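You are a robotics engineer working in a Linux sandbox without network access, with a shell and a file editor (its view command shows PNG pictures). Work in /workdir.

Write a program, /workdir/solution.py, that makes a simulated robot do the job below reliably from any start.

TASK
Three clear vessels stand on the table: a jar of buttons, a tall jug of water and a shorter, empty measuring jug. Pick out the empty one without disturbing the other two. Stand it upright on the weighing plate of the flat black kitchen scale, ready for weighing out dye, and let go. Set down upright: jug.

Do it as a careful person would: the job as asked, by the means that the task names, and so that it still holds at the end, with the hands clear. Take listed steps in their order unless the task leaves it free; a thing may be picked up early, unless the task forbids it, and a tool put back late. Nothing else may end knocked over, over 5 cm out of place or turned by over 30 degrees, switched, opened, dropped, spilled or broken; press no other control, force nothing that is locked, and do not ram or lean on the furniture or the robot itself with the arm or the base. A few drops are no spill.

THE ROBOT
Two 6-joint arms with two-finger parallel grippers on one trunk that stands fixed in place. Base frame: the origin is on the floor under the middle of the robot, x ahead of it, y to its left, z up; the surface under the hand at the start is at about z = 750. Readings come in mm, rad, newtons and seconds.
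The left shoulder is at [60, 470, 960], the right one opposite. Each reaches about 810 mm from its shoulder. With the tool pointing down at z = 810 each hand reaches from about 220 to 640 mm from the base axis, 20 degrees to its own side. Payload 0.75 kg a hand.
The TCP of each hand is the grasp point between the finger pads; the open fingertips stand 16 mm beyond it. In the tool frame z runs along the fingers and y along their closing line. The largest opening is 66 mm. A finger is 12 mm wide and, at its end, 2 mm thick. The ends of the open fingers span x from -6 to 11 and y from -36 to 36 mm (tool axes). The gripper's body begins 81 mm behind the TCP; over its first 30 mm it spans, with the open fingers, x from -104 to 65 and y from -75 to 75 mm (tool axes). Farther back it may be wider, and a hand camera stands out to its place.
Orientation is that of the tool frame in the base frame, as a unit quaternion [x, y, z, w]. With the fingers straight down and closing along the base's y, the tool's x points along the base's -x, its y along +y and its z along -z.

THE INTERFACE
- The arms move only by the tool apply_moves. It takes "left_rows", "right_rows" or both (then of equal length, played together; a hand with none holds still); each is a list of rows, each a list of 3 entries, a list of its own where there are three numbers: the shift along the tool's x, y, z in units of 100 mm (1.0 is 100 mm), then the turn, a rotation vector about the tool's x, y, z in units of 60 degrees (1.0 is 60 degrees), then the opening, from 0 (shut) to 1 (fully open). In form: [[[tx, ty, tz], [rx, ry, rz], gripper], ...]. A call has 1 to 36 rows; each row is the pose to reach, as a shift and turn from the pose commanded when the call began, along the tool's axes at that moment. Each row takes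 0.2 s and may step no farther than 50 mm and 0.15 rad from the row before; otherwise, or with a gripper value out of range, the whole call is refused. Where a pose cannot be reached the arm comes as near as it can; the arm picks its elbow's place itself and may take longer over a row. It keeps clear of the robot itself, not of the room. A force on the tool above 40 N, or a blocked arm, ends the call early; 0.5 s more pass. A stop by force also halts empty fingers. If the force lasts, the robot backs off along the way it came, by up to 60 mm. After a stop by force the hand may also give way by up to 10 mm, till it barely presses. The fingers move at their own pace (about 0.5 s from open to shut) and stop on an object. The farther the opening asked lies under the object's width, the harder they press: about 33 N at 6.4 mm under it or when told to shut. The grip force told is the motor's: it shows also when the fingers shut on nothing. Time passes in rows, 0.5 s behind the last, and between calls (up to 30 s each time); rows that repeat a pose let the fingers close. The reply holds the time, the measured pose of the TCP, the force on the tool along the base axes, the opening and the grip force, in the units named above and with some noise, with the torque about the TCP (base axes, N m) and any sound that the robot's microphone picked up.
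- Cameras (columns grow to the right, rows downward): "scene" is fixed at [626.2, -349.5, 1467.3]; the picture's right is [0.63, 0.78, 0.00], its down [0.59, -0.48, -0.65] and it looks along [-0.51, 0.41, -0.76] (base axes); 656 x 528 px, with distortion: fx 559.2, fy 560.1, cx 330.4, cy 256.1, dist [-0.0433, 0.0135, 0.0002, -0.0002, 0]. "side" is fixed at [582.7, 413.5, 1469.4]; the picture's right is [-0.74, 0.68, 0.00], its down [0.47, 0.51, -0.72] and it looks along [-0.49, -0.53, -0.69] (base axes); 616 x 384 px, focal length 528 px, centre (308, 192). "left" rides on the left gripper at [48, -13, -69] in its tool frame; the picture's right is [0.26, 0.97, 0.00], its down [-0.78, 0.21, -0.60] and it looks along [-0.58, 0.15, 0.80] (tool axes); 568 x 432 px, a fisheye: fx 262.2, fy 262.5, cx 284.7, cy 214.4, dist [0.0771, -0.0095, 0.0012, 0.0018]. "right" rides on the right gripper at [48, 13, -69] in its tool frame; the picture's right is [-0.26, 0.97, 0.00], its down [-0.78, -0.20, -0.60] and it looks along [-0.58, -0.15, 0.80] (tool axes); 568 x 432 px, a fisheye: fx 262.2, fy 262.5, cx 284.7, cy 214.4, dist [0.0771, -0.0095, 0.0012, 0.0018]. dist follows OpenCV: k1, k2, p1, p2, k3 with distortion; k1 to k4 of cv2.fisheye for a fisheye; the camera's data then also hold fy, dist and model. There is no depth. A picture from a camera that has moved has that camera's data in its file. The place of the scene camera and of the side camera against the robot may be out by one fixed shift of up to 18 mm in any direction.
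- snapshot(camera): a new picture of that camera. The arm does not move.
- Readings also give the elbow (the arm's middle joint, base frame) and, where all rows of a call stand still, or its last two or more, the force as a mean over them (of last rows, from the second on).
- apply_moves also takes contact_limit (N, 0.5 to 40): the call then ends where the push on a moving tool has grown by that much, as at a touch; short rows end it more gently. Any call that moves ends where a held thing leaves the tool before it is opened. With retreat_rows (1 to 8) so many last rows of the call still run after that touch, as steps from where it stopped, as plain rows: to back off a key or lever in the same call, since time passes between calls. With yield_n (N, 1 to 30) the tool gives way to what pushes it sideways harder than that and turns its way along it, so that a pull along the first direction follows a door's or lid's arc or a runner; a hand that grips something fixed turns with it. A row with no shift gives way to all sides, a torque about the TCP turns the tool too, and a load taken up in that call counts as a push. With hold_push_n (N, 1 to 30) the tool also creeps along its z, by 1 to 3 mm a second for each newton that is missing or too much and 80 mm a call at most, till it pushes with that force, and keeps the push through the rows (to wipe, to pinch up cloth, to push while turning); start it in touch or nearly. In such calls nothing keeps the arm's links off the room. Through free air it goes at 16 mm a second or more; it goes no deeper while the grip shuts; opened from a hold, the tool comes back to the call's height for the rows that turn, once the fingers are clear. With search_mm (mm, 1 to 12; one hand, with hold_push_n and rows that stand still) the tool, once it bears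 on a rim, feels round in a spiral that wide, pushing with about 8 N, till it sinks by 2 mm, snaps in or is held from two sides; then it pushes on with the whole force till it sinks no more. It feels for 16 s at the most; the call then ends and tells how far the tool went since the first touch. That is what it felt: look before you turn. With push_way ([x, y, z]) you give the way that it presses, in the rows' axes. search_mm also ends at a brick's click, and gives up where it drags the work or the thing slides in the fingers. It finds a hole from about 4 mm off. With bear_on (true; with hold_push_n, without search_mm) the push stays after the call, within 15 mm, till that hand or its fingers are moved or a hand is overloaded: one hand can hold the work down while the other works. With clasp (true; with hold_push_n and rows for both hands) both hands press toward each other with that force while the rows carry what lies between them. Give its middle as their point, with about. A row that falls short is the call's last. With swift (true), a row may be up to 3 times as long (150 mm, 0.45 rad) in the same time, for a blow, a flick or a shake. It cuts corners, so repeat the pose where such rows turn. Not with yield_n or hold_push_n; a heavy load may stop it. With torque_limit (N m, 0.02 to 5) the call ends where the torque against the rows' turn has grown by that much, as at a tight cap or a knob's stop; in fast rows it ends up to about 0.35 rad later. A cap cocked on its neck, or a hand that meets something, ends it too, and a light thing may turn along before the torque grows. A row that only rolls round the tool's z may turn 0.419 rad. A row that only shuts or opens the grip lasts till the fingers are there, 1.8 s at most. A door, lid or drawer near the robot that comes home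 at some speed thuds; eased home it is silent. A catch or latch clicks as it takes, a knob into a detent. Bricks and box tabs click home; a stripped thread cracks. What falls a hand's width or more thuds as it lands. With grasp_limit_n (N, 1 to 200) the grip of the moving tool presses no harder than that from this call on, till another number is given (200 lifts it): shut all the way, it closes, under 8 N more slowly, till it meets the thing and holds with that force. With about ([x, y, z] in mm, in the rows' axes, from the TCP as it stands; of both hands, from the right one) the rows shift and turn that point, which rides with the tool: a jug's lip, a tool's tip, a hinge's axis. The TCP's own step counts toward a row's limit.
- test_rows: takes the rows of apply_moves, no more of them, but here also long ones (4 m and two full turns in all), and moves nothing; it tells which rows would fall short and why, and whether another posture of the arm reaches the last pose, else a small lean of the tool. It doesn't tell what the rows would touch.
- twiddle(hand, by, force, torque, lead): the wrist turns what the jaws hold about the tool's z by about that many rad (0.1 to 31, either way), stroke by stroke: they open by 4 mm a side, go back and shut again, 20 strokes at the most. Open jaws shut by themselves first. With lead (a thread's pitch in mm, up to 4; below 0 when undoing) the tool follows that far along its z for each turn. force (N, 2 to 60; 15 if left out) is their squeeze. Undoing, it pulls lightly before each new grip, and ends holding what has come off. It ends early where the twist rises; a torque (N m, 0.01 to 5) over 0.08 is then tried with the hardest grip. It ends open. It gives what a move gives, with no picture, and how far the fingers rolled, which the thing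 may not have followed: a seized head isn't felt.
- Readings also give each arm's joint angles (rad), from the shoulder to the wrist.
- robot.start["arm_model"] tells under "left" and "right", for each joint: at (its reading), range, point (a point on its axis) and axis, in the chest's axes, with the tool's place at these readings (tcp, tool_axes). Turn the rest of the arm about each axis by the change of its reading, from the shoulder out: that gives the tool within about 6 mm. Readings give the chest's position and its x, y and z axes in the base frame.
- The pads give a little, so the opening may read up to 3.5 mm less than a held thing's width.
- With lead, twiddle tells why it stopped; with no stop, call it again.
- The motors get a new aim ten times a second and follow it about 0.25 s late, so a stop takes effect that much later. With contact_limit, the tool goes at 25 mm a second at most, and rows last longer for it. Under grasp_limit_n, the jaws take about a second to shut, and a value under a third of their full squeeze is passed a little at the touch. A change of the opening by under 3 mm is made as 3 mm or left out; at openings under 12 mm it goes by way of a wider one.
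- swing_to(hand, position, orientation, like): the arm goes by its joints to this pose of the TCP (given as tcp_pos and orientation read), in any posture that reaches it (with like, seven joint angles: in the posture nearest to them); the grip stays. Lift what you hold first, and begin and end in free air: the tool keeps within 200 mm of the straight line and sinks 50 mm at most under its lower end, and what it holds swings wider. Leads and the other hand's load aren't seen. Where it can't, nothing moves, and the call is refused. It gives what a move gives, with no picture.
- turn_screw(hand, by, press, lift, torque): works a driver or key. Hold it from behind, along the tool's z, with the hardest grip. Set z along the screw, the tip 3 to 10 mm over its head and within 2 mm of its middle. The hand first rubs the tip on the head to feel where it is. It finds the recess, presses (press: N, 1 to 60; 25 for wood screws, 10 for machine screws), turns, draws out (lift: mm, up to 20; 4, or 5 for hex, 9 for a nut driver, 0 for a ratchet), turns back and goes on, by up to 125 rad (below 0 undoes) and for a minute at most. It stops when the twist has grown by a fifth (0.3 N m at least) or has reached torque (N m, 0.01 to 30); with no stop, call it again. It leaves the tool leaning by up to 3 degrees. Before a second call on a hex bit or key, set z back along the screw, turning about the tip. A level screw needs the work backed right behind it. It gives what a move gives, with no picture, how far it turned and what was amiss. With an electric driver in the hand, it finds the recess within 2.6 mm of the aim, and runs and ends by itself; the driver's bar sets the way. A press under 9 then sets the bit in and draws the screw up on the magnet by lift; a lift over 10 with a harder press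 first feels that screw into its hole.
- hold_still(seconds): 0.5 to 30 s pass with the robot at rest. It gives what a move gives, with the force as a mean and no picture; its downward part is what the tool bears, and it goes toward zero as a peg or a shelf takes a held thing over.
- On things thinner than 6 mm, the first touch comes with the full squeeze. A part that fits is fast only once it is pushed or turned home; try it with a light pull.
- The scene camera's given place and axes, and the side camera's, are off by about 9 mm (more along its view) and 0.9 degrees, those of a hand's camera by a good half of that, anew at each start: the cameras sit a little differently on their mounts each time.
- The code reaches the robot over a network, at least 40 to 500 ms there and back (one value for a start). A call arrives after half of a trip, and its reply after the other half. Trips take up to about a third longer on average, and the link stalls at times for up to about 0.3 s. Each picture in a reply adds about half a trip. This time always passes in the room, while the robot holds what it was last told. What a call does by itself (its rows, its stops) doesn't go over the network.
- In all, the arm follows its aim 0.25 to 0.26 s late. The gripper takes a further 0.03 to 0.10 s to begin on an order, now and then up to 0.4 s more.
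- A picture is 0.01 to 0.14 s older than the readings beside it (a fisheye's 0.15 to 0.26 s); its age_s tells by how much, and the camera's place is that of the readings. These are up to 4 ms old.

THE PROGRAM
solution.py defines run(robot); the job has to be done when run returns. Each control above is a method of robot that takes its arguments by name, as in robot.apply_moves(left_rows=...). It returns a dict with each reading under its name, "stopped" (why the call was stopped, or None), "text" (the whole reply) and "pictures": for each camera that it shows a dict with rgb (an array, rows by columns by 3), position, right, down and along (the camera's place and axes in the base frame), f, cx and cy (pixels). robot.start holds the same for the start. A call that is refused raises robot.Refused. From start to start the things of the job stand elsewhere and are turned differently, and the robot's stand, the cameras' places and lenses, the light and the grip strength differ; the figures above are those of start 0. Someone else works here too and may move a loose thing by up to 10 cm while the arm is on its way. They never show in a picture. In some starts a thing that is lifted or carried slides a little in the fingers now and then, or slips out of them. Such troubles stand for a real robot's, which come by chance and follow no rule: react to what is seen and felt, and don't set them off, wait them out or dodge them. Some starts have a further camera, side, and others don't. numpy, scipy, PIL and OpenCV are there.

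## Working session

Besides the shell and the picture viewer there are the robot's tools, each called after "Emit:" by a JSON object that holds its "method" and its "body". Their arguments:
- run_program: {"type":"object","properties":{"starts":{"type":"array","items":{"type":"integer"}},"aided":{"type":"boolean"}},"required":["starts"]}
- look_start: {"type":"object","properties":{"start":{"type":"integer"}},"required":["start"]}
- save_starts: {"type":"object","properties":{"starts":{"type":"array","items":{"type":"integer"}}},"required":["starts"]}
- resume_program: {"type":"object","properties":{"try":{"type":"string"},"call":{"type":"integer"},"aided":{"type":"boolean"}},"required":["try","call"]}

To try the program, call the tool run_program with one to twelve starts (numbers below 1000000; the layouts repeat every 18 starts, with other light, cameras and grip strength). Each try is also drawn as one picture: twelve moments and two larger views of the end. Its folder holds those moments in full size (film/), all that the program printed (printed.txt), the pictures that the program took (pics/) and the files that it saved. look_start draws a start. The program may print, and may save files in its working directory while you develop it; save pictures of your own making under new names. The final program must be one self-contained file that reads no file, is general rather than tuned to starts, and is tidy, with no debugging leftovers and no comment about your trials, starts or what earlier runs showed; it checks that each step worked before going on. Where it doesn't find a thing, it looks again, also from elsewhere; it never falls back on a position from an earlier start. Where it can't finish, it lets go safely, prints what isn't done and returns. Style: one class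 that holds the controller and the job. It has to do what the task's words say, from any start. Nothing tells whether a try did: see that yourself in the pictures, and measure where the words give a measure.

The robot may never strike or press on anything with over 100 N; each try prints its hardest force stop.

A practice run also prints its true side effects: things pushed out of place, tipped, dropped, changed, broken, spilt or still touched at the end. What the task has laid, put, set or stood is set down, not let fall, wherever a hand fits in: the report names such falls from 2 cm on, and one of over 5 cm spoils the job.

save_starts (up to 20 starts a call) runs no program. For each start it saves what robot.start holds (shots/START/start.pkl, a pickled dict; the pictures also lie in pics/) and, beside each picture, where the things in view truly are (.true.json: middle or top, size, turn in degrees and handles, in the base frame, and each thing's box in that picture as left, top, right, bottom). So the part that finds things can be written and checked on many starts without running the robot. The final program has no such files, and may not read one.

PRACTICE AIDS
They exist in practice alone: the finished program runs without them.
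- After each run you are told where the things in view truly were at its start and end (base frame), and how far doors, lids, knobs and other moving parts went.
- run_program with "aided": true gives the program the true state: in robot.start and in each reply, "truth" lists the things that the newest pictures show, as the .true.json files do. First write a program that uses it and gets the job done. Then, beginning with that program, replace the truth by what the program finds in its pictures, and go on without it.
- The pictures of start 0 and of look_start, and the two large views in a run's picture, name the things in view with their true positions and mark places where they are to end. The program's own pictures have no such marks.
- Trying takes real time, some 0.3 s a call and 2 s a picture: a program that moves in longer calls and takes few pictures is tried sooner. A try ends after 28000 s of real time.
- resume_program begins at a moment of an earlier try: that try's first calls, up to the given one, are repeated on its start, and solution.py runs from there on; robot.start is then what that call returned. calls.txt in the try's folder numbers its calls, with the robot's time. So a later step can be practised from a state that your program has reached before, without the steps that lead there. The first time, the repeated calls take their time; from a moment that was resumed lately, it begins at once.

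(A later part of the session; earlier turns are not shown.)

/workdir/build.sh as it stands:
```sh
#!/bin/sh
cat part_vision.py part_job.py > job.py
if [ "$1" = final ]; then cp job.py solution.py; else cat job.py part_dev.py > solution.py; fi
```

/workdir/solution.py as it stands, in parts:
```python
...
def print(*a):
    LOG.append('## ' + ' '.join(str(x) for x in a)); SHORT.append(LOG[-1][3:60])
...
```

```bash
cd /workdir && ./build.sh final && awk 'length>100' solution.py; python -c "import solution; print('ok')"; grep -nE "truth|pickle|open\(" solution.py; wc -l solution.py; sed -n 1,420p solution.py
```

```text
ok
818 solution.py
"""Stand the empty measuring jug on the kitchen scale, leaving the jar and the water jug alone.

The things are found by fitting their outlines to the edges in the pictures.  The left hand pinches
the jug's wall and carries it low round the jar; the right hand's camera guides it onto the plate.
"""
from copy import copy
from itertools import product
from types import SimpleNamespace

import cv2
import numpy as np
from scipy import fft
from scipy.ndimage import gaussian_filter1d
from scipy.spatial.transform import Rotation

TABLE_Z = 750.0
UP = np.array([0.0, 0.0, 1.0])


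def bearing(degrees):
    angle = np.radians(degrees)
    return np.stack([np.cos(angle), np.sin(angle), np.zeros_like(angle)], axis=-1)


def azimuth(vector):
    return np.degrees(np.arctan2(vector[1], vector[0]))


def wrap(degrees):
    return (degrees + 180) % 360 - 180


def apart(a, b):
    return float(np.hypot(a[0] - b[0], a[1] - b[1]))


# -------------------------------------------------------------------------------------------------
# Things (mm).  A pose is [x, y, z, tip about x, tip about y, yaw]: the middle of a thing's foot
# and three angles in degrees.  Handles lie along a thing's +x, spouts and the display at its -x.
# Edges run anticlockwise round what they enclose.
# -------------------------------------------------------------------------------------------------
JUG_HEIGHT, JUG_RADIUS = 145.0, 58.7
JAR_HEIGHT, JAR_RADIUS = 180.0, 50.0
PITCHER_HEIGHT, PITCHER_RADIUS = 210.0, 60.0
SCALE_HEIGHT, PLATE_OFFSET = 18.0, 18.0


def turn_of(pose):
    tip = cv2.Rodrigues(np.radians([pose[3], pose[4], 0.0]))[0]
    return tip @ cv2.Rodrigues(np.radians([0.0, 0.0, pose[5]]))[0]


def upright(pose):
    return pose * [1, 1, 1, 0, 0, 1]


def placed(pose, points):
    return points @ turn_of(pose).T + pose[:3]


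def ring(radius, z, spout=0.0, arc=(0, 360)):
    """A level circle or arc, drawn out to a spout at -x."""
    angle = np.arange(arc[0], arc[1] + 1, 3)
    return bearing(angle) * (radius + spout * np.exp(-((angle[:, None] - 180) / 18) ** 2)) + z * UP


def rounded_box(length, width, corner, z, x=0.0):
    """A level rectangle with round corners."""
    half = np.array([length / 2 - corner, width / 2 - corner, 0])
    arcs = [ring(corner, z, arc=(a, a + 90)) + half * np.sign(bearing(a + 45))
            for a in range(0, 360, 90)]
    return np.vstack([*arcs, arcs[0][:1]]) + [x, 0, 0]


def edges(*lines, look="pale", signed=True, faint=1.0):
    """Edges that stand out in the named edge field, counting half at the strength faint.

    Signed edges count only where the field rises toward their inside.
    """
    return SimpleNamespace(lines=lines, look=look, order=1 if signed else 2, faint=faint)


def shape(top, lower=None, wall=None, lid=0.0, yaw_step=360, cell=2.0, levels=(-1.3, 0, 1.3)):
    """What a thing shows: level edges at its top and lower down, and the sides of its wall.

    wall holds a (radius, z) near its foot and near its top; lid is the depth of an opaque top.
    It is sought at every yaw_step, on a grid of this cell, and with the camera's height taken to
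    be off by each of levels times its usual error.
    """
    return SimpleNamespace(top=top, lower=lower, wall=wall, lid=lid, yaw_step=yaw_step, cell=cell,
                           levels=np.array(levels))


JUG_STRAP = np.array([(61, -10, 140), (94, -10, 140)])
JUG_RIM = edges(ring(JUG_RADIUS, JUG_HEIGHT, 11.5), JUG_STRAP, JUG_STRAP * [1, -1, 1], signed=False)
JUG_WALL = [(49.5, 5), (57.5, 135)]
SHAPES = {
    "jug": shape(JUG_RIM, edges(ring(48, 3)), JUG_WALL, yaw_step=15),
    "jug on black": shape(edges(*JUG_RIM.lines, look="light", signed=False),
                          edges(ring(49.5, 3), look="light"), JUG_WALL, yaw_step=15,
                          levels=(-2.6, -1.3, 0, 1.3, 2.6)),
    "jug's rim": shape(edges(JUG_RIM.lines[0], signed=False, faint=0.5), None,
                       [(53.5, 70), (57.8, 138)], yaw_step=15, cell=1.5,
                       levels=np.linspace(-2.5, 2.5, 7)),
    "jar": shape(edges(ring(49, JAR_HEIGHT - 2), look="light"), lid=21),
    "pitcher": shape(edges(ring(51, PITCHER_HEIGHT, 12), look="light", signed=False),
                     edges(ring(53, 80), signed=False), [(59, 30), (51, 190)], yaw_step=20),
    "scale": shape(edges(rounded_box(218, 168, 16, SCALE_HEIGHT), look="dark"),
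                   edges(rounded_box(26, 60, 1, SCALE_HEIGHT, -87), look="light", faint=3),
                   yaw_step=6, cell=4.0, levels=[0]),
}

# How far poses and cameras may be from what is expected of them (mm and degrees).
STANDING = np.array([200, 200, 0.5, 0.1, 0.1, 10])
HELD = np.array([200, 200, 2, 7, 7, 10])
HAND_CAMERA = np.array([6, 6, 6, 2.5, 2.5, 3.0])
FIXED_CAMERA = np.array([14, 14, 16, 0.8, 0.8, 0.6])
CHANCE = 0.38  # what a sighting may well score on mere clutter
SURE = 0.46  # what a sighting has to score to be trusted by itself


# -------------------------------------------------------------------------------------------------
# Pictures.  A view's fix is the shift and turn, laid out like a pose, that takes the camera from
# where it is said to be to where it truly is.
# -------------------------------------------------------------------------------------------------
def edge_fields(rgb):
    """Gradients of how pale, how dark and how light a picture is.

    A clear wall hardly changes the brightness of the wood behind it, but it makes it paler; wood
    in shadow is nearly as dark as a black thing, but stays red.
    """
    colours = np.log(cv2.GaussianBlur(rgb.astype(np.float32), (0, 0), 1.1) + 10)
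    mixes = {"pale": (-60, -80, 150), "dark": (-80, -10, 50), "light": (20, 20, 40)}
    return {look: np.dstack([cv2.Sobel(colours @ np.float32(mix), -1, k, 1 - k, scale=1 / 8)
                             for k in (1, 0)]) for look, mix in mixes.items()}


def make_view(picture, on_hand):
    u, _, vt = np.linalg.svd(np.array([picture[k] for k in ("right", "down", "along")], float).T)
    return SimpleNamespace(picture=picture, axes=u @ vt, position=np.array(picture["position"]),
                           edges=edge_fields(picture["rgb"]),
                           spread=HAND_CAMERA if on_hand else FIXED_CAMERA)


def project(view, points, fix=np.zeros(6)):
    """Pixels of base-frame points."""
    picture = view.picture
    local = (points - view.position - fix[:3]) @ (turn_of(fix) @ view.axes)
    x, y, z = local[..., 0], local[..., 1], local[..., 2]
    if picture.get("model") == "fisheye":
        radius = np.hypot(x, y) + 1e-9
        theta = np.minimum(np.arctan2(radius, z), 1.6)
        gain = theta * np.polyval(np.r_[picture["dist"][::-1], 1], theta ** 2) / radius
        x, y = x * gain, y * gain
    else:
        k1, k2, p1, p2, k3 = picture.get("dist", np.zeros(5))
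        x, y = x / np.maximum(z, 1), y / np.maximum(z, 1)
        r2 = np.minimum(x * x + y * y, 1.5)
        gain = 1 + r2 * (k1 + r2 * (k2 + r2 * k3))
        x, y = (x * gain + 2 * p1 * x * y + p2 * (r2 + 2 * x * x),
                y * gain + 2 * p2 * x * y + p1 * (r2 + 2 * y * y))
    return np.stack([picture["f"] * x + picture["cx"],
                     picture.get("fy", picture["f"]) * y + picture["cy"]], axis=-1)


def sample(image, pixels):
    pixels = np.clip(pixels, -10, 5000).astype(np.float32)
    return cv2.remap(image, pixels[..., 0], pixels[..., 1], cv2.INTER_LINEAR)


def evenly(line, measure, spacing):
    """Points and unit tangents along a line, evenly spaced along measure, an image of it."""
    run = np.r_[0, np.cumsum(np.linalg.norm(np.diff(measure, axis=0), axis=1))]
    knots = np.linspace(0, run[-1], int(np.clip(run[-1] / spacing, 1, 400)) + 1)
    even = np.column_stack([np.interp(knots, run, line[:, i]) for i in range(3)])
    step = np.diff(even, axis=0)
    return even[:-1] + step / 2, step / (np.linalg.norm(step, axis=1, keepdims=True) + 1e-9)


def correlate(view, part, frame, yaws, grid, cell):
    """How well level edges fit a picture, by yaw and by place on a grid in the frame's plane."""
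    points, tangents = map(np.vstack, zip(*[evenly(line, line, cell) for line in part.lines]))
    pixels = project(view, placed(frame, grid + UP * points[:, 2].mean()))
    slope = sample(view.edges[part.look], pixels)
    size = np.linalg.norm(slope, axis=2)
    inward = sum(unit * (np.gradient(pixels, axis=axis) * slope).sum(axis=2)
                 for axis, unit in ((0, 1), (1, 1j)))
    field = size / (size + 2 * part.faint) * np.exp(1j * part.order * np.angle(inward))
    spectrum = fft.fft2(field.astype(np.complex64), [fft.next_fast_len(n) for n in size.shape])
    is_round = np.ptp(np.hypot(points[:, 0], points[:, 1])) < 1
    scores = []
    for turn in np.exp(1j * np.radians([0] if is_round else yaws)):
        spot = np.round((points[:, 0] + 1j * points[:, 1]) * turn / cell)
        kernel = np.zeros_like(spectrum)
        np.add.at(kernel, (spot.real.astype(int), spot.imag.astype(int)),
                  ((1j * tangents[:, 0] - tangents[:, 1]) * turn) ** part.order)
        scores.append(fft.ifft2(spectrum * fft.fft2(kernel).conj()).real / len(points))
    return np.array(scores)[:, :len(size), :size.shape[1]]


def steps_within(span, step):
    return step * np.arange(-(span // step), span // step + 1)


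def search(view, name, near, within, taken, spread):
    """The three likeliest poses of a thing within (x, y, yaw) of a pose, away from those taken.

    A camera that is a little askew makes an upright thing seem to tip, so the poses may tip.
    """
    form = SHAPES[name]
    top, lower, cell = form.top, form.lower, form.cell
    margin = np.linalg.norm(np.vstack(top.lines)[:, :2], axis=1).max() + 2 * cell
    xs, ys = (steps_within(within[k] + margin, cell) for k in (0, 1))
    grid = np.dstack(np.meshgrid(xs, ys, 0, indexing="ij"))
    frame, yaws = np.r_[near[:5], 0], near[5] + steps_within(within[2], form.yaw_step)
    scores = correlate(view, top, frame, yaws, grid, cell)
    below = correlate(view, lower, frame, yaws, grid, cell) if lower else 0 * scores
    rise = top.lines[0][0, 2] - (lower or top).lines[0][0, 2]
    slack = int(rise * np.radians(2.8 * np.hypot(view.spread[3], spread[3])) / cell)
    window = np.ones((2 * slack + 1,) * 2, np.uint8)
    scores += 0.6 * np.array([cv2.dilate(level, window) for level in below])
    free = np.all(np.abs(grid[..., :2]) <= within[:2], axis=2)
    for pose in taken:
        free &= np.linalg.norm(near[:2] + grid[..., :2] - pose[:2], axis=2) > 90
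    scores[:, ~free] = -1
    poses, close = [], int(20 / cell)
    for _ in range(3):
        k, i, j = np.unravel_index(scores.argmax(), scores.shape)
        around = below[k % len(below), i - slack:i + slack + 1, j - slack:j + slack + 1]
        dx, dy = (np.array(np.unravel_index(around.argmax(), around.shape)) - slack) * cell
        tip = near[3:5] + np.degrees(np.array([dy, -dx]) / max(rise, 1))
        poses.append(np.r_[placed(frame, grid[i, j] + [dx, dy, 0]), tip, yaws[k]])
        block = scores[:, i - close:i + close, j - close:j + close]
        block[np.abs(wrap(yaws[:len(block)] - yaws[k])) < 50] = -1
        block *= 0.85
    return poses


def shown_parts(view, form, pose):
    """A thing's groups of edges as they show from a camera's place."""
    eye = (view.position - pose[:3]) @ turn_of(pose)
    parts = [part for part in (form.top, form.lower) if part]
    if form.lid:
        rim = form.top.lines[0]
        facing = (rim - eye)[:, :2] * rim[:, :2]
        parts[0] = edges(rim - form.lid * UP * (facing.sum(axis=1, keepdims=True) < 0),
                         look=form.top.look)
    if form.wall:
        (r0, z0), (r1, z1) = form.wall
        cosine = (r0 + (r1 - r0) * (eye[2] - z0) / (z1 - z0)) / np.hypot(*eye[:2])
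        if cosine < 0.6:
            sides = bearing(azimuth(eye) + np.degrees(np.arccos(cosine)) * np.array([-1, 1]))
            parts.append(edges(*[np.linspace(r0 * out + z0 * UP, r1 * out + z1 * UP, 12)
                                 for out in sides], look="light", signed=False))
    return parts


def probe(seen, offsets):
    """Lay a sighting's edges over its picture, and look along their normals at these offsets.

    Returns, by edge point and offset, how well an edge there agrees (0 to 1) and its strength.
    """
    def image(points):
        return project(seen.view, placed(seen.pose, points), seen.fix)

    rows = []
    for index, part in enumerate(shown_parts(seen.view, SHAPES[seen.name], seen.pose)):
        pieces = [evenly(line, image(line), 3.0) for line in part.lines]
        points, tangents = map(np.vstack, zip(*pieces))
        pixels = image(points)
        normals = (image(points + 0.5 * tangents) - pixels)[:, ::-1] * [1, -1]
        normals /= np.linalg.norm(normals, axis=1, keepdims=True) + 1e-9
        slope = sample(seen.view.edges[part.look],
                       pixels[:, None] + offsets[:, None] * normals[:, None])
        size = np.linalg.norm(slope, axis=2) + 1e-6
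        aligned = np.maximum(((slope * normals[:, None]).sum(axis=2) / size) ** part.order, 0)
        rows.append((points, pixels, normals, np.full(len(points), index),
                     aligned ** (8 // part.order) * size / (size + part.faint), size / part.faint))
    *laid, clear, size = map(np.concatenate, zip(*rows))
    seen.points, seen.pixels, seen.normals, seen.parts = laid
    return clear, size


def adjust(sightings, expected, spreads, rounds=6):
    """Poses of things and fixes of views that together fit the sightings' matched edge points.

    expected and spreads hold, by name, each thing's likely pose and how far it may be from that.
    Returns the poses by name and the fixes by id of view.
    """
    views = {id(s.view): s.view for s in sightings}
    slot = {key: slice(6 * i, 6 * i + 6) for i, key in enumerate([*expected, *views])}
    prior = np.concatenate([*expected.values(), *[np.zeros(6) for _ in views]])
    stiffness = np.concatenate([*spreads.values(), *[v.spread for v in views.values()]]) ** -2.0
    state = prior.copy()
    for s in sightings[::-1]:
        state[slot[s.name]], state[slot[id(s.view)]] = s.pose, s.fix
    for k in range(rounds):
        hessian, gradient = np.diag(stiffness), stiffness * (state - prior)
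        for s in sightings:
            index = np.r_[slot[s.name], slot[id(s.view)]]
            pixels = np.array([project(s.view, placed(x[:6], s.points), x[6:])
                               for x in state[index] + 0.01 * np.eye(13, 12, -1)])
            misses = ((pixels - s.pixels) * s.normals).sum(axis=2)
            slope = (misses[1:] - misses[0]) / 0.01
            weight = s.weights / (1 + (misses[0] / (1.0 + 2.0 ** (rounds - 2 - k))) ** 2)
            hessian[np.ix_(index, index)] += slope * weight @ slope.T
            gradient[index] += slope @ (weight * misses[0])
        state -= np.linalg.solve(hessian, gradient)
    return {name: state[slot[name]] for name in expected}, {key: state[slot[key]] for key in views}


def track(view, name, pose, fix=np.zeros(6), spread=STANDING, reaches=(8, 5, 3, 2)):
    """Pull a thing's edges from a nearby pose onto those in the picture; returns the sighting."""
    seen = SimpleNamespace(view=view, name=name, pose=pose, fix=fix)
    for reach in reaches:
        offsets = np.arange(-reach, reach + 0.1, 0.25)
        clear, size = probe(seen, offsets)
        clear = gaussian_filter1d(clear * np.minimum(size, 30) ** 0.3, 1.5, axis=0)
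        best = (clear * np.exp(-0.25 * (offsets / reach) ** 2)).argmax(axis=1)
        seen.pixels += offsets[best, None] * seen.normals
        seen.weights = 0.5 * np.minimum(clear.max(axis=1), 1) ** 2
        poses, fixes = adjust([seen], {name: upright(pose)}, {name: spread}, rounds=3)
        seen.pose, seen.fix = poses[name], fixes[id(view)]
    seen.score = rate(copy(seen))
    return seen


def rate(seen):
    """From 0 to 1, how fully a picture bears out a sighting; each of its parts has to show."""
    clear, size = probe(seen, np.array([-4, -1, 0, 1, 4]))
    on, off = size[:, 1:4].max(axis=1), size[:, [0, 4]].mean(axis=1)
    clear = clear[:, 1:4].max(axis=1) * np.clip(4 * on / (on + off) - 1.6, 0, 1)
    counts = np.bincount(seen.parts)
    means = np.bincount(seen.parts, clear) / counts + 0.02
    strain = ((seen.fix / seen.view.spread) ** 2).sum()
    return np.prod(means ** (counts / counts.sum())) - 0.004 * strain


def score_of(seen):
    return seen.score


def evidence(sightings):
    return sum(seen.score - CHANCE for seen in sightings)


def candidates(view, name, near, within, taken=(), spread=STANDING):
    """Sightings of a thing in one view that are better than chance, best first."""
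    found = []
    for level in SHAPES[name].levels:
        error = level * view.spread * [0, 0, 1, 0, 0, 0]
        found += [track(view, name, pose - error, -error, spread)
                  for pose in search(view, name, near + error, within, taken, spread)]
    return sorted((seen for seen in found if seen.score > CHANCE), key=score_of, reverse=True)


def best_turned(seen, span, spread):
    """The sighting at whichever yaw puts handle and spout best on the picture."""
    return max((track(seen.view, seen.name, seen.pose + [0, 0, 0, 0, 0, turn], seen.fix, spread)
                for turn in steps_within(span, 18)), key=score_of)


def find(views, name, near, within, taken=(), spread=STANDING):
    """The sightings, one a view and best first, of the place where the views most agree on a thing.

    The list is empty if no place stands out clearly enough from chance.
    """
    by_view = [candidates(view, name, near, within, taken, spread) for view in views]
    groups = [[seen for found in by_view for seen in
               [s for s in found if apart(s.pose, lead.pose) < 55][:1]]
              for found in by_view for lead in found]
    best = max(groups, key=evidence, default=[])
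    if evidence(best) < 0.12:
        return []
    if SHAPES[name].wall:
        best = [best_turned(seen, within[2], spread) for seen in best]
    best.sort(key=score_of, reverse=True)
    return [s for s in best if abs(wrap(s.pose[5] - best[0].pose[5])) < 25]


def fit_together(found, spreads):
    """The poses that fit all views' sightings of several things at once, keyed like found."""
    names = {key: group[0].name for key, group in found.items()}
    poses, _ = adjust([seen for group in found.values() for seen in group],
                      {names[key]: upright(found[key][0].pose) for key in found},
                      {names[key]: spreads.get(key, STANDING) for key in found}, rounds=8)
    return {key: poses[name] for key, name in names.items()}


# -------------------------------------------------------------------------------------------------
# The left hand carries the jug by its wall, one finger inside and one outside, halfway between
# handle and spout.  Its fingers point along a heading, tilted forward from straight down.
# -------------------------------------------------------------------------------------------------
SHOULDER = np.array([60.0, 470.0, 960.0])
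ARM_LINK = 303.0  # the length of the upper arm and of the forearm
WRIST_BACK = 200.0  # from the TCP to the wrist's middle
EASY_REACH = 555.0  # from shoulder to wrist; farther out the arm sags and feels false forces
EASY_BEND = 13.0  # degrees; with a straighter wrist the arm may stall
GRIP_DEPTH, GRIP_RADIUS, WALL_LEAN = 20.0, 55.5, 4.0
SWING_PER_MM = 3.3  # degrees that the jug swings in the fingers as they close on its curved wall
HOVER = 45.0  # of the jug's foot over the plate, while it is lined up
MARGIN = 30.0  # the gap that a plan tries to keep to everything

# Balls (x, y, z, radius) in the tool's axes that enclose the hand.
HAND_BODY = [(0, 52, -100, 28), (0, -52, -100, 28), (0, 0, -105, 38), (48, -13, -75, 20),
             (-78, 0, -105, 32), (0, 0, -150, 40), (0, 0, -WRIST_BACK, 48)]
OPEN_HAND, SHUT_HAND = (
    np.array(HAND_BODY + [(0, side * (gap + y), z, radius) for side in (-1, 1)
                          for y, z, radius in ((1, 8, 8), (12, -35, 16), (22, -72, 22))], float)
    for gap in (33, 2))


def tool_turn(heading, tilt, lean=0.0):
    """The tool's orientation(s); lean rolls it about the heading."""
    angles = np.stack(np.broadcast_arrays(heading, lean, 180.0 - tilt), axis=-1)
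    return Rotation.from_euler("ZXY", angles, degrees=True)


def pinch_pose(foot, heading, tilt):
    """The TCP and the tool's orientation for pinching the wall of a jug with its foot here."""
```

```bash
cd /workdir && sed -n 420,820p solution.py
```

```text
    """The TCP and the tool's orientation for pinching the wall of a jug with its foot here."""
    ahead = 3 + 10 * np.tan(np.radians(tilt))
    return (foot + (JUG_HEIGHT - GRIP_DEPTH) * UP + GRIP_RADIUS * bearing(heading - 90)
            + ahead * bearing(heading), tool_turn(heading, tilt, WALL_LEAN))


def drawn_back(position, turn, far):
    """A pose on the line by which open fingers come down to this one; at 1 they clear the rim."""
    back = np.cross(UP, turn.apply([0, 1, 0]))
    return position + np.multiply.outer(far, 54 * UP + 42 * back), turn


def reach_and_bend(positions, turns):
    """Over these poses, the wrist's greatest distance from the shoulder and its least bend."""
    fingers = turns.apply(UP)
    span = positions - WRIST_BACK * fingers - SHOULDER
    reach = np.linalg.norm(span, axis=1)
    slope = np.arcsin(span[:, 2] / reach) - np.arccos(np.minimum(reach / 2 / ARM_LINK, 1))
    forearm = bearing(azimuth(span.T)) * np.cos(slope)[:, None] + np.outer(np.sin(slope), UP)
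    return reach.max(), np.degrees(np.arccos((forearm * fingers).sum(axis=1).max()))


def balls_at(hand, positions, turns):
    """Middles and radii of a hand's balls over one or more poses."""
    middles = hand[:, :3] @ turns.as_matrix().swapaxes(-1, -2) + positions[..., None, :]
    return middles.reshape(-1, 3), np.resize(hand[:, 3], middles.size // 3)


def gap_between(balls, posts):
    """The least distance from balls to upright cylinders given as (x, y, top, radius)."""
    middles, radii = balls
    beside = np.linalg.norm(middles[:, None, :2] - posts[:, :2], axis=2) - posts[:, 3]
    above = middles[:, None, 2] - posts[:, 2]
    outside = np.hypot(np.maximum(beside, 0), np.maximum(above, 0))
    return ((outside + np.minimum(np.maximum(beside, above), 0)).min(axis=1) - radii).min()


def post(pose, height, radius, out=0.0):
    """An upright cylinder at a thing's axis or that far out toward its handle."""
    return [*(pose[:3] + out * bearing(pose[5]) + height * UP), radius]


def route(start, jar, goal, radius, lift):
    """Places for the jug's foot, low round the side of the jar that is away from the robot.

    The arc is wider where the fingers point at the jar, as a jug that slides swings forward.
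    """
    first, last = azimuth(start - jar), azimuth(goal - jar)
    out = bearing(np.linspace(first, last, int(abs(first - last) / 25) + 2)[1:-1])
    arc = jar + (radius + 25 * np.maximum(out[:, 1:2], 0)) * out
    feet = np.vstack([start, arc, goal + HOVER * UP])
    feet[:-1, 2] = TABLE_Z + lift
    return feet


def headings_along(feet, heading, tilt):
    """Headings that turn, step by step, to those that spare the arm's reach the most."""
    aside = np.degrees(np.arctan2(GRIP_RADIUS, WRIST_BACK * np.sin(np.radians(tilt))))
    headings = [heading]
    for foot in feet[1:]:
        best = azimuth(foot - SHOULDER) - aside
        headings.append(np.clip(best, headings[-1] - 22, headings[-1] + 22))
    return np.array(headings)


def plate_of(scale):
    """The pose of the middle of a scale's weighing plate."""
    return np.r_[placed(scale, np.array([PLATE_OFFSET, 0, SCALE_HEIGHT])), scale[3:]]


def plan_carry(things, shunned):
    """The grasp and the route that best keep clear of the other vessels and within reach.

    Headings near those in shunned count as poor.  Returns None if every way would touch something.
    """
    jug, jar, pitcher = things["jug"], things["jar"], things["pitcher"]
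    plate = plate_of(things["scale"])[:3]
    others = np.array([post(jar, JAR_HEIGHT, JAR_RADIUS), post(pitcher, PITCHER_HEIGHT, 63),
                       post(pitcher, PITCHER_HEIGHT, 22, 90)])
    handle = np.array([post(jug, JUG_HEIGHT, 16, 85)])
    best = SimpleNamespace(cost=np.inf, gap=-np.inf)
    for heading, tilt in product(np.arange(-135.0, 31, 5), np.arange(15.0, 51, 5)):
        off_middle = abs(abs(wrap(heading - 90 - jug[5])) - 90)
        if off_middle > 50:
            continue
        pinch = pinch_pose(jug[:3], heading, tilt)
        way_in = drawn_back(*pinch, np.arange(0, 2.3, 0.4))
        gaps = [gap_between(balls_at(OPEN_HAND, *way_in), others),
                gap_between(balls_at(OPEN_HAND, *pinch), handle) + 10]
        fixed = (0.05 * off_middle ** 2 + 30 * max(off_middle - 35, 0) + 0.01 * (heading + 60) ** 2
                 + 0.02 * tilt ** 2 + sum(400 for h in shunned if abs(h - heading) < 15))
        for radius, lift in product((160, 170, 180), (55, 70, 85)):
            feet = route(jug[:3], jar[:3], plate, radius, lift)
            headings = headings_along(feet, heading, tilt)
            path = np.column_stack([feet, headings])
            path = np.vstack([*np.linspace(path[1:], path[:-1], 3, endpoint=False),
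                              [*plate, headings[-1]]])
            poses = pinch_pose(path[:, :3], path[:, 3], tilt)
            grips = path[:, :3] + 85 * bearing(path[:, 3] + jug[5] - heading)
            carried = [gap_between(balls_at(SHUT_HAND, *poses), others),
                       gap_between((path[:, :3], JUG_RADIUS), others) + 10,
                       gap_between((grips, 16), others) + 10]
            reach, bend = reach_and_bend(*poses)
            cost = (fixed + sum(max(MARGIN - gap, 0) ** 2 for gap in gaps + carried)
                    + 0.4 * max(reach - EASY_REACH, 0) ** 2 + 10 * max(EASY_BEND - bend, 0) ** 2
                    + lift + 0.5 * radius)
            if cost < best.cost:
                best = SimpleNamespace(cost=cost, gap=min(gaps + carried), tilt=tilt, feet=feet,
                                       headings=headings)
    return best if best.gap > 0 else None


class JugToScale:
    """Finds the empty measuring jug and stands it on the kitchen scale's weighing plate.

    A step that does not work out raises RuntimeError, and the job starts over from looking.
    """

    ATTEMPTS = 9
    LOOKS = 6  # at the jug while it hangs over the plate
    TABLE = np.array([385.0, 125.0, TABLE_Z, 0, 0, 0]), (235, 525, 180)  # the part that is searched
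    # Places (x, y, z, heading, tilt) to look down from: two for the left hand, one for the right.
    LOOKOUTS = [[(300, 390, 1150, 0, 0), (290, 210, 1150, 0, 0), (290, -100, 1150, 0, 0)],
                [(370, 160, 1130, -20, 0), (340, 440, 1130, 20, 5), (330, -160, 1130, 20, 5)],
                [(240, 330, 1120, 15, 5), (400, 120, 1110, -45, 5), (240, -120, 1120, -15, 5)]]
    # Places (offset from the plate, heading, tilt) from which the right hand watches the plate.
    WATCH_POSTS = [((55, -150, 290), 115, 22), ((110, -125, 320), 135, 15),
                   ((-30, -190, 340), 75, 10)]
    CLOSE_LOOK_WEIGHT = 0.35  # of one look from over the jug, against the survey's several views
    WELL_ON = 18.0  # from the plate's middle; up to here the jug's whole foot is on the plate

    def __init__(self, robot):
        self.robot = robot
        self.readings = robot.start
        self.fixed_cameras = [c for c in ("scene", "side") if c in robot.start["pictures"]]
        self.opening = {"left": 1.0, "right": 1.0}
        self.empty_width = 0.0
        self.things = {}  # poses by name, as last seen
        self.shunned = []  # headings at which a pinch has failed
        self.missed = []  # where the jug was thought to be, and not seen from close by
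        self.grip = None  # the held jug's foot, its handle's direction and its axis, in tool axes
        self.grip_width = 0.0  # the opening that went with that

    # ---- moving ---------------------------------------------------------------------------------

    def pose(self, hand="left"):
        return (np.array(self.readings[f"{hand}_tcp_pos"]),
                Rotation.from_quat(self.readings[f"{hand}_orientation"]))

    def off(self, position, hand="left"):
        return np.linalg.norm(self.pose(hand)[0] - position)

    def move(self, position, turn, hand="left", step=25.0, **limits):
        """Go by what separates the measured pose from this one; False if the move was stopped."""
        here, facing = self.pose(hand)
        shift, swing = facing.inv().apply(position - here), (facing.inv() * turn).as_rotvec()
        count = int(min(max(np.linalg.norm(shift) / step, np.linalg.norm(swing) / 0.1), 33)) + 1
        rows = [[(part * shift / 100).tolist(), (part * swing * 3 / np.pi).tolist(),
                 self.opening[hand]] for part in [*np.linspace(0, 1, count + 1)[1:], 1.0]]
        self.readings = self.robot.apply_moves(**{f"{hand}_rows": rows}, **limits)
        return not self.readings["stopped"]

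    def reach(self, position, turn, hand="left", within=8.0, step=25.0):
        """Move, and make up for what the soft joints leave over; False if it falls short."""
        for _ in range(3):
            self.move(position, turn, hand, step)
            askew = (self.pose(hand)[1].inv() * turn).magnitude()
            if self.off(position, hand) < within and askew < 0.07:
                return True
        return False

        self.opening["left"] = opening
        self.readings = self.robot.apply_moves(left_rows=[[[0, 0, 0], [0, 0, 0], opening]] * 3)

    def holding(self):
        return self.opening["left"] == 0 and self.readings["left_width"] > self.empty_width + 0.8

    def check_hold(self):
        if not self.holding():
            raise RuntimeError("the jug slipped out of the fingers")

    def note_grip(self, jug):
        here, facing = self.pose()
        handle, _, axis = turn_of(jug).T
        self.grip = facing.inv().apply([jug[:3] - here, handle, axis])
        self.grip_width = self.readings["left_width"]

    def held_jug(self):
        """The held jug's pose by the readings; as it swings forward, the fingers close further."""
        here, facing = self.pose()
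        swing = SWING_PER_MM * (self.grip_width - self.readings["left_width"])
        swung = facing * Rotation.from_euler("y", -swing, degrees=True)
        foot, handle, axis = swung.apply(self.grip)
        return np.r_[here + foot, np.degrees([-axis[1], axis[0]]), azimuth(handle)]

    # ---- looking --------------------------------------------------------------------------------

    def view(self, camera):
        picture = self.robot.snapshot(camera=camera)["pictures"][camera]
        return make_view(picture, camera not in self.fixed_cameras)

    def view_from(self, hand, x, y, z, heading, tilt):
        self.reach(np.array([x, y, z], float), tool_turn(heading, tilt), hand, within=25)
        return self.view(hand)

    def recognise(self, views):
        """The sightings of the scale and of the three vessels, by name."""
        scale = find(views, "scale", *self.TABLE)
        found = {"scale": scale, "jug": []}
        if scale:
            top = np.r_[scale[0].pose[:2], TABLE_Z + SCALE_HEIGHT, 0, 0, 0]
            found["jug"] = max(find(views, "jug", *self.TABLE, taken=[top]),
                               find(views, "jug on black", top, (90, 90, 180)), key=evidence)
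        for name in ("jar", "pitcher"):
            taken = [group[0].pose for other, group in found.items() if group and other != "scale"]
            found[name] = find(views, name, *self.TABLE, taken=taken)
        return found

    def survey(self):
        """Find the scale and the three vessels, from further places as long as one is missing."""
        views = []
        for *left, right in self.LOOKOUTS:
            views += [self.view_from("left", *place) for place in left]
            views.append(self.view("right") if self.things else self.view_from("right", *right))
            views += [self.view(camera) for camera in self.fixed_cameras]
            found = self.recognise(views)
            if all(found.values()):
                self.things = fit_together(found, {})
                return
        raise RuntimeError("not seen standing: " + ", ".join(n for n in found if not found[n]))

    def watch_scale(self, offset, heading, tilt):
        """Set the right hand's camera where it sees the plate from the side."""
        plate = plate_of(self.things["scale"])[:3]
        self.reach(plate + offset, tool_turn(heading, tilt), "right", within=20)

    def jug_under_hand(self, least_score):
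        """The jug's pose in the left hand's own reckoning; None unless it stands still close by."""
        jug = self.things["jug"]
        found = candidates(self.view("left"), "jug's rim", jug, (40, 40, 15))
        if not found or found[0].score < least_score:
            return None
        seen = track(self.view("left"), found[0].name, found[0].pose, found[0].fix)
        if seen.score < 0.85 * found[0].score or apart(seen.pose, found[0].pose) > 8:
            return None
        from_camera = self.pose()[0] - seen.view.position
        error = placed(seen.fix, from_camera) - from_camera
        return np.r_[seen.pose[:2] - error[:2], jug[2:]]

    def held_jug_and_plate(self):
        """The poses of the held jug and of the plate, from the same pictures; None if unseen."""
        views = [self.view(camera) for camera in ("right", *self.fixed_cameras)]
        found = {"scale": find(views, "scale", self.things["scale"], (130, 130, 30)),
                 "jug": find(views, "jug on black", self.held_jug(), (55, 55, 18), spread=HELD)}
        found = {name: [s for s in group if s.score > SURE] for name, group in found.items()}
        if not all(found.values()):
            return None
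        poses = fit_together(found, {"jug": HELD})
        return poses["jug"], plate_of(poses["scale"])

    # ---- the job --------------------------------------------------------------------------------

    def approach(self, plan):
        """Come down to just over the jug's rim, checking by the hand's camera that it is there.

        A jug that is not seen as surveyed may have been moved, and is surveyed again.  Each time
        that it turns out to stand where it stood, less is asked of the hand's camera.
        """
        surveyed = self.things["jug"]
        misses = sum(apart(place, surveyed) < 20 for place in self.missed)
        least_score, leeway = (CHANCE, 35) if misses else (SURE, 22)
        for far in (2.2, 1.35):
            pinch = pinch_pose(self.things["jug"][:3], plan.headings[0], plan.tilt)
            if not self.reach(*drawn_back(*pinch, far), within=12):
                self.shunned.append(plan.headings[0])
                raise RuntimeError("the hand did not get over the rim")
            seen = self.jug_under_hand(least_score)
            if seen is not None and apart(seen, surveyed) < leeway:
                self.things["jug"] = surveyed + self.CLOSE_LOOK_WEIGHT * (seen - surveyed)
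            elif misses < 2:
                self.missed.append(surveyed)
                raise RuntimeError("the jug is not seen where it stood")
        plan.feet[0, :2] = self.things["jug"][:2]

    def pinch(self, plan):
        """Slide the open fingers down over the rim and shut them on the wall."""
        jug = self.things["jug"]
        position, turn = pinch_pose(jug[:3], plan.headings[0], plan.tilt)
        self.shunned.append(plan.headings[0])
        for _ in range(2):
            if self.off(position) > 5:
                self.move(position, turn, step=8, contact_limit=15)
        if self.off(position) > 12:
            raise RuntimeError("the fingers did not get down over the rim")
        self.set_grip(0.0)
        if not self.holding():
            raise RuntimeError("the fingers shut on nothing")
        self.shunned.pop()
        self.note_grip(jug)

    def carry(self, plan):
        """Follow the route; if the arm can't, take the jug back to where it came from."""
        poses = [pinch_pose(*stop, plan.tilt) for stop in zip(plan.feet, plan.headings)]
        for index, pose in enumerate(poses):
            self.reach(*pose, within=14, step=15)
            self.check_hold()
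            if self.off(pose[0]) > 30:
                for passed in poses[:index][::-1]:
                    self.reach(*passed, within=14, step=15)
                self.shunned.append(plan.headings[0])
                raise RuntimeError("the arm could not follow the route")

    def centre(self):
        """Hold the jug level over the plate's middle; returns the way left from its foot to there.

        The wrist has play, so small errors are left alone, the more so after a first correction.
        """
        most_off, most_tip, misses = 7, 4.5, 0
        for look in range(1, self.LOOKS + 1):
            seen = self.held_jug_and_plate()
            if seen is None:
                misses += 1
                self.watch_scale(*self.WATCH_POSTS[misses % len(self.WATCH_POSTS)])
                continue
            jug, plate = seen
            self.note_grip(jug)
            tip = jug[3:5] * (np.hypot(*jug[3:5]) > most_tip)
            if look == self.LOOKS or (apart(jug, plate) < most_off and not tip.any()):
                return plate[:3] - jug[:3]
            here, facing = self.pose()
            level = Rotation.from_rotvec([*-tip, 0], degrees=True)
            self.reach(plate[:3] + HOVER * UP + level.apply(here - jug[:3]), level * facing,
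                       within=5, step=10)
            self.check_hold()
            most_off, most_tip = 10, 7
        return (plate_of(self.things["scale"])[2] - self.held_jug()[2]) * UP

    def set_down(self, way):
        """Lower the jug, by about this way, till the hand no longer follows its command down.

        Friction in the joints holds the hand up at first, and may do so again while it is high.
        """
        here, facing = self.pose()
        touch, lag = here + np.clip(way, [-10, -10, -np.inf], 10), -35.0
        while self.holding():
            z = self.pose()[0][2]
            height = z - touch[2]
            if lag > (10 if height < 20 else 30) or height < -40:
                return
            step = np.clip(height / 2.5, 4, 10)
            self.move(np.r_[touch[:2], z - step], facing, step=6)
            lag = 0.0 if self.pose()[0][2] < z - 1.5 else lag + step

    def withdraw(self):
        """Open the fingers while easing off, then take the hand up and back."""
        self.opening["left"] = 1.0
        here, facing = self.pose()
        self.move(here + 12 * UP, facing, step=4)
        if here[2] < TABLE_Z + PITCHER_HEIGHT + 100:
            self.reach(here + 60 * UP, facing, within=12, step=15)
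            self.reach(*drawn_back(here + 60 * UP, facing, 1.2), within=15)

    def jug_is_on_plate(self):
        jug, plate = self.things["jug"], plate_of(self.things["scale"])
        return apart(jug, plate) < self.WELL_ON

    def move_jug(self):
        plan = plan_carry(self.things, self.shunned)
        if plan is None:
            raise RuntimeError("the jug can't be taken without touching another vessel")
        self.watch_scale(*self.WATCH_POSTS[0])
        self.approach(plan)
        self.pinch(plan)
        self.carry(plan)
        self.set_down(self.centre())

    def run(self):
        self.set_grip(0.0)
        self.empty_width = self.readings["left_width"]
        self.set_grip(1.0)
        for attempts_left in range(self.ATTEMPTS, -1, -1):
            try:
                self.survey()
                if self.jug_is_on_plate():
                    print("Done: the empty jug stands on the weighing plate.")
                    return
                if attempts_left:
                    self.move_jug()
            except (RuntimeError, self.robot.Refused) as setback:
                print(f"Setback: {setback}.")
                if self.holding():
                    self.set_down((TABLE_Z - self.held_jug()[2]) * UP)
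            self.withdraw()
        print("Not done: the empty jug is not seen standing on the weighing plate.")


def run(robot):
    JugToScale(robot).run()
```

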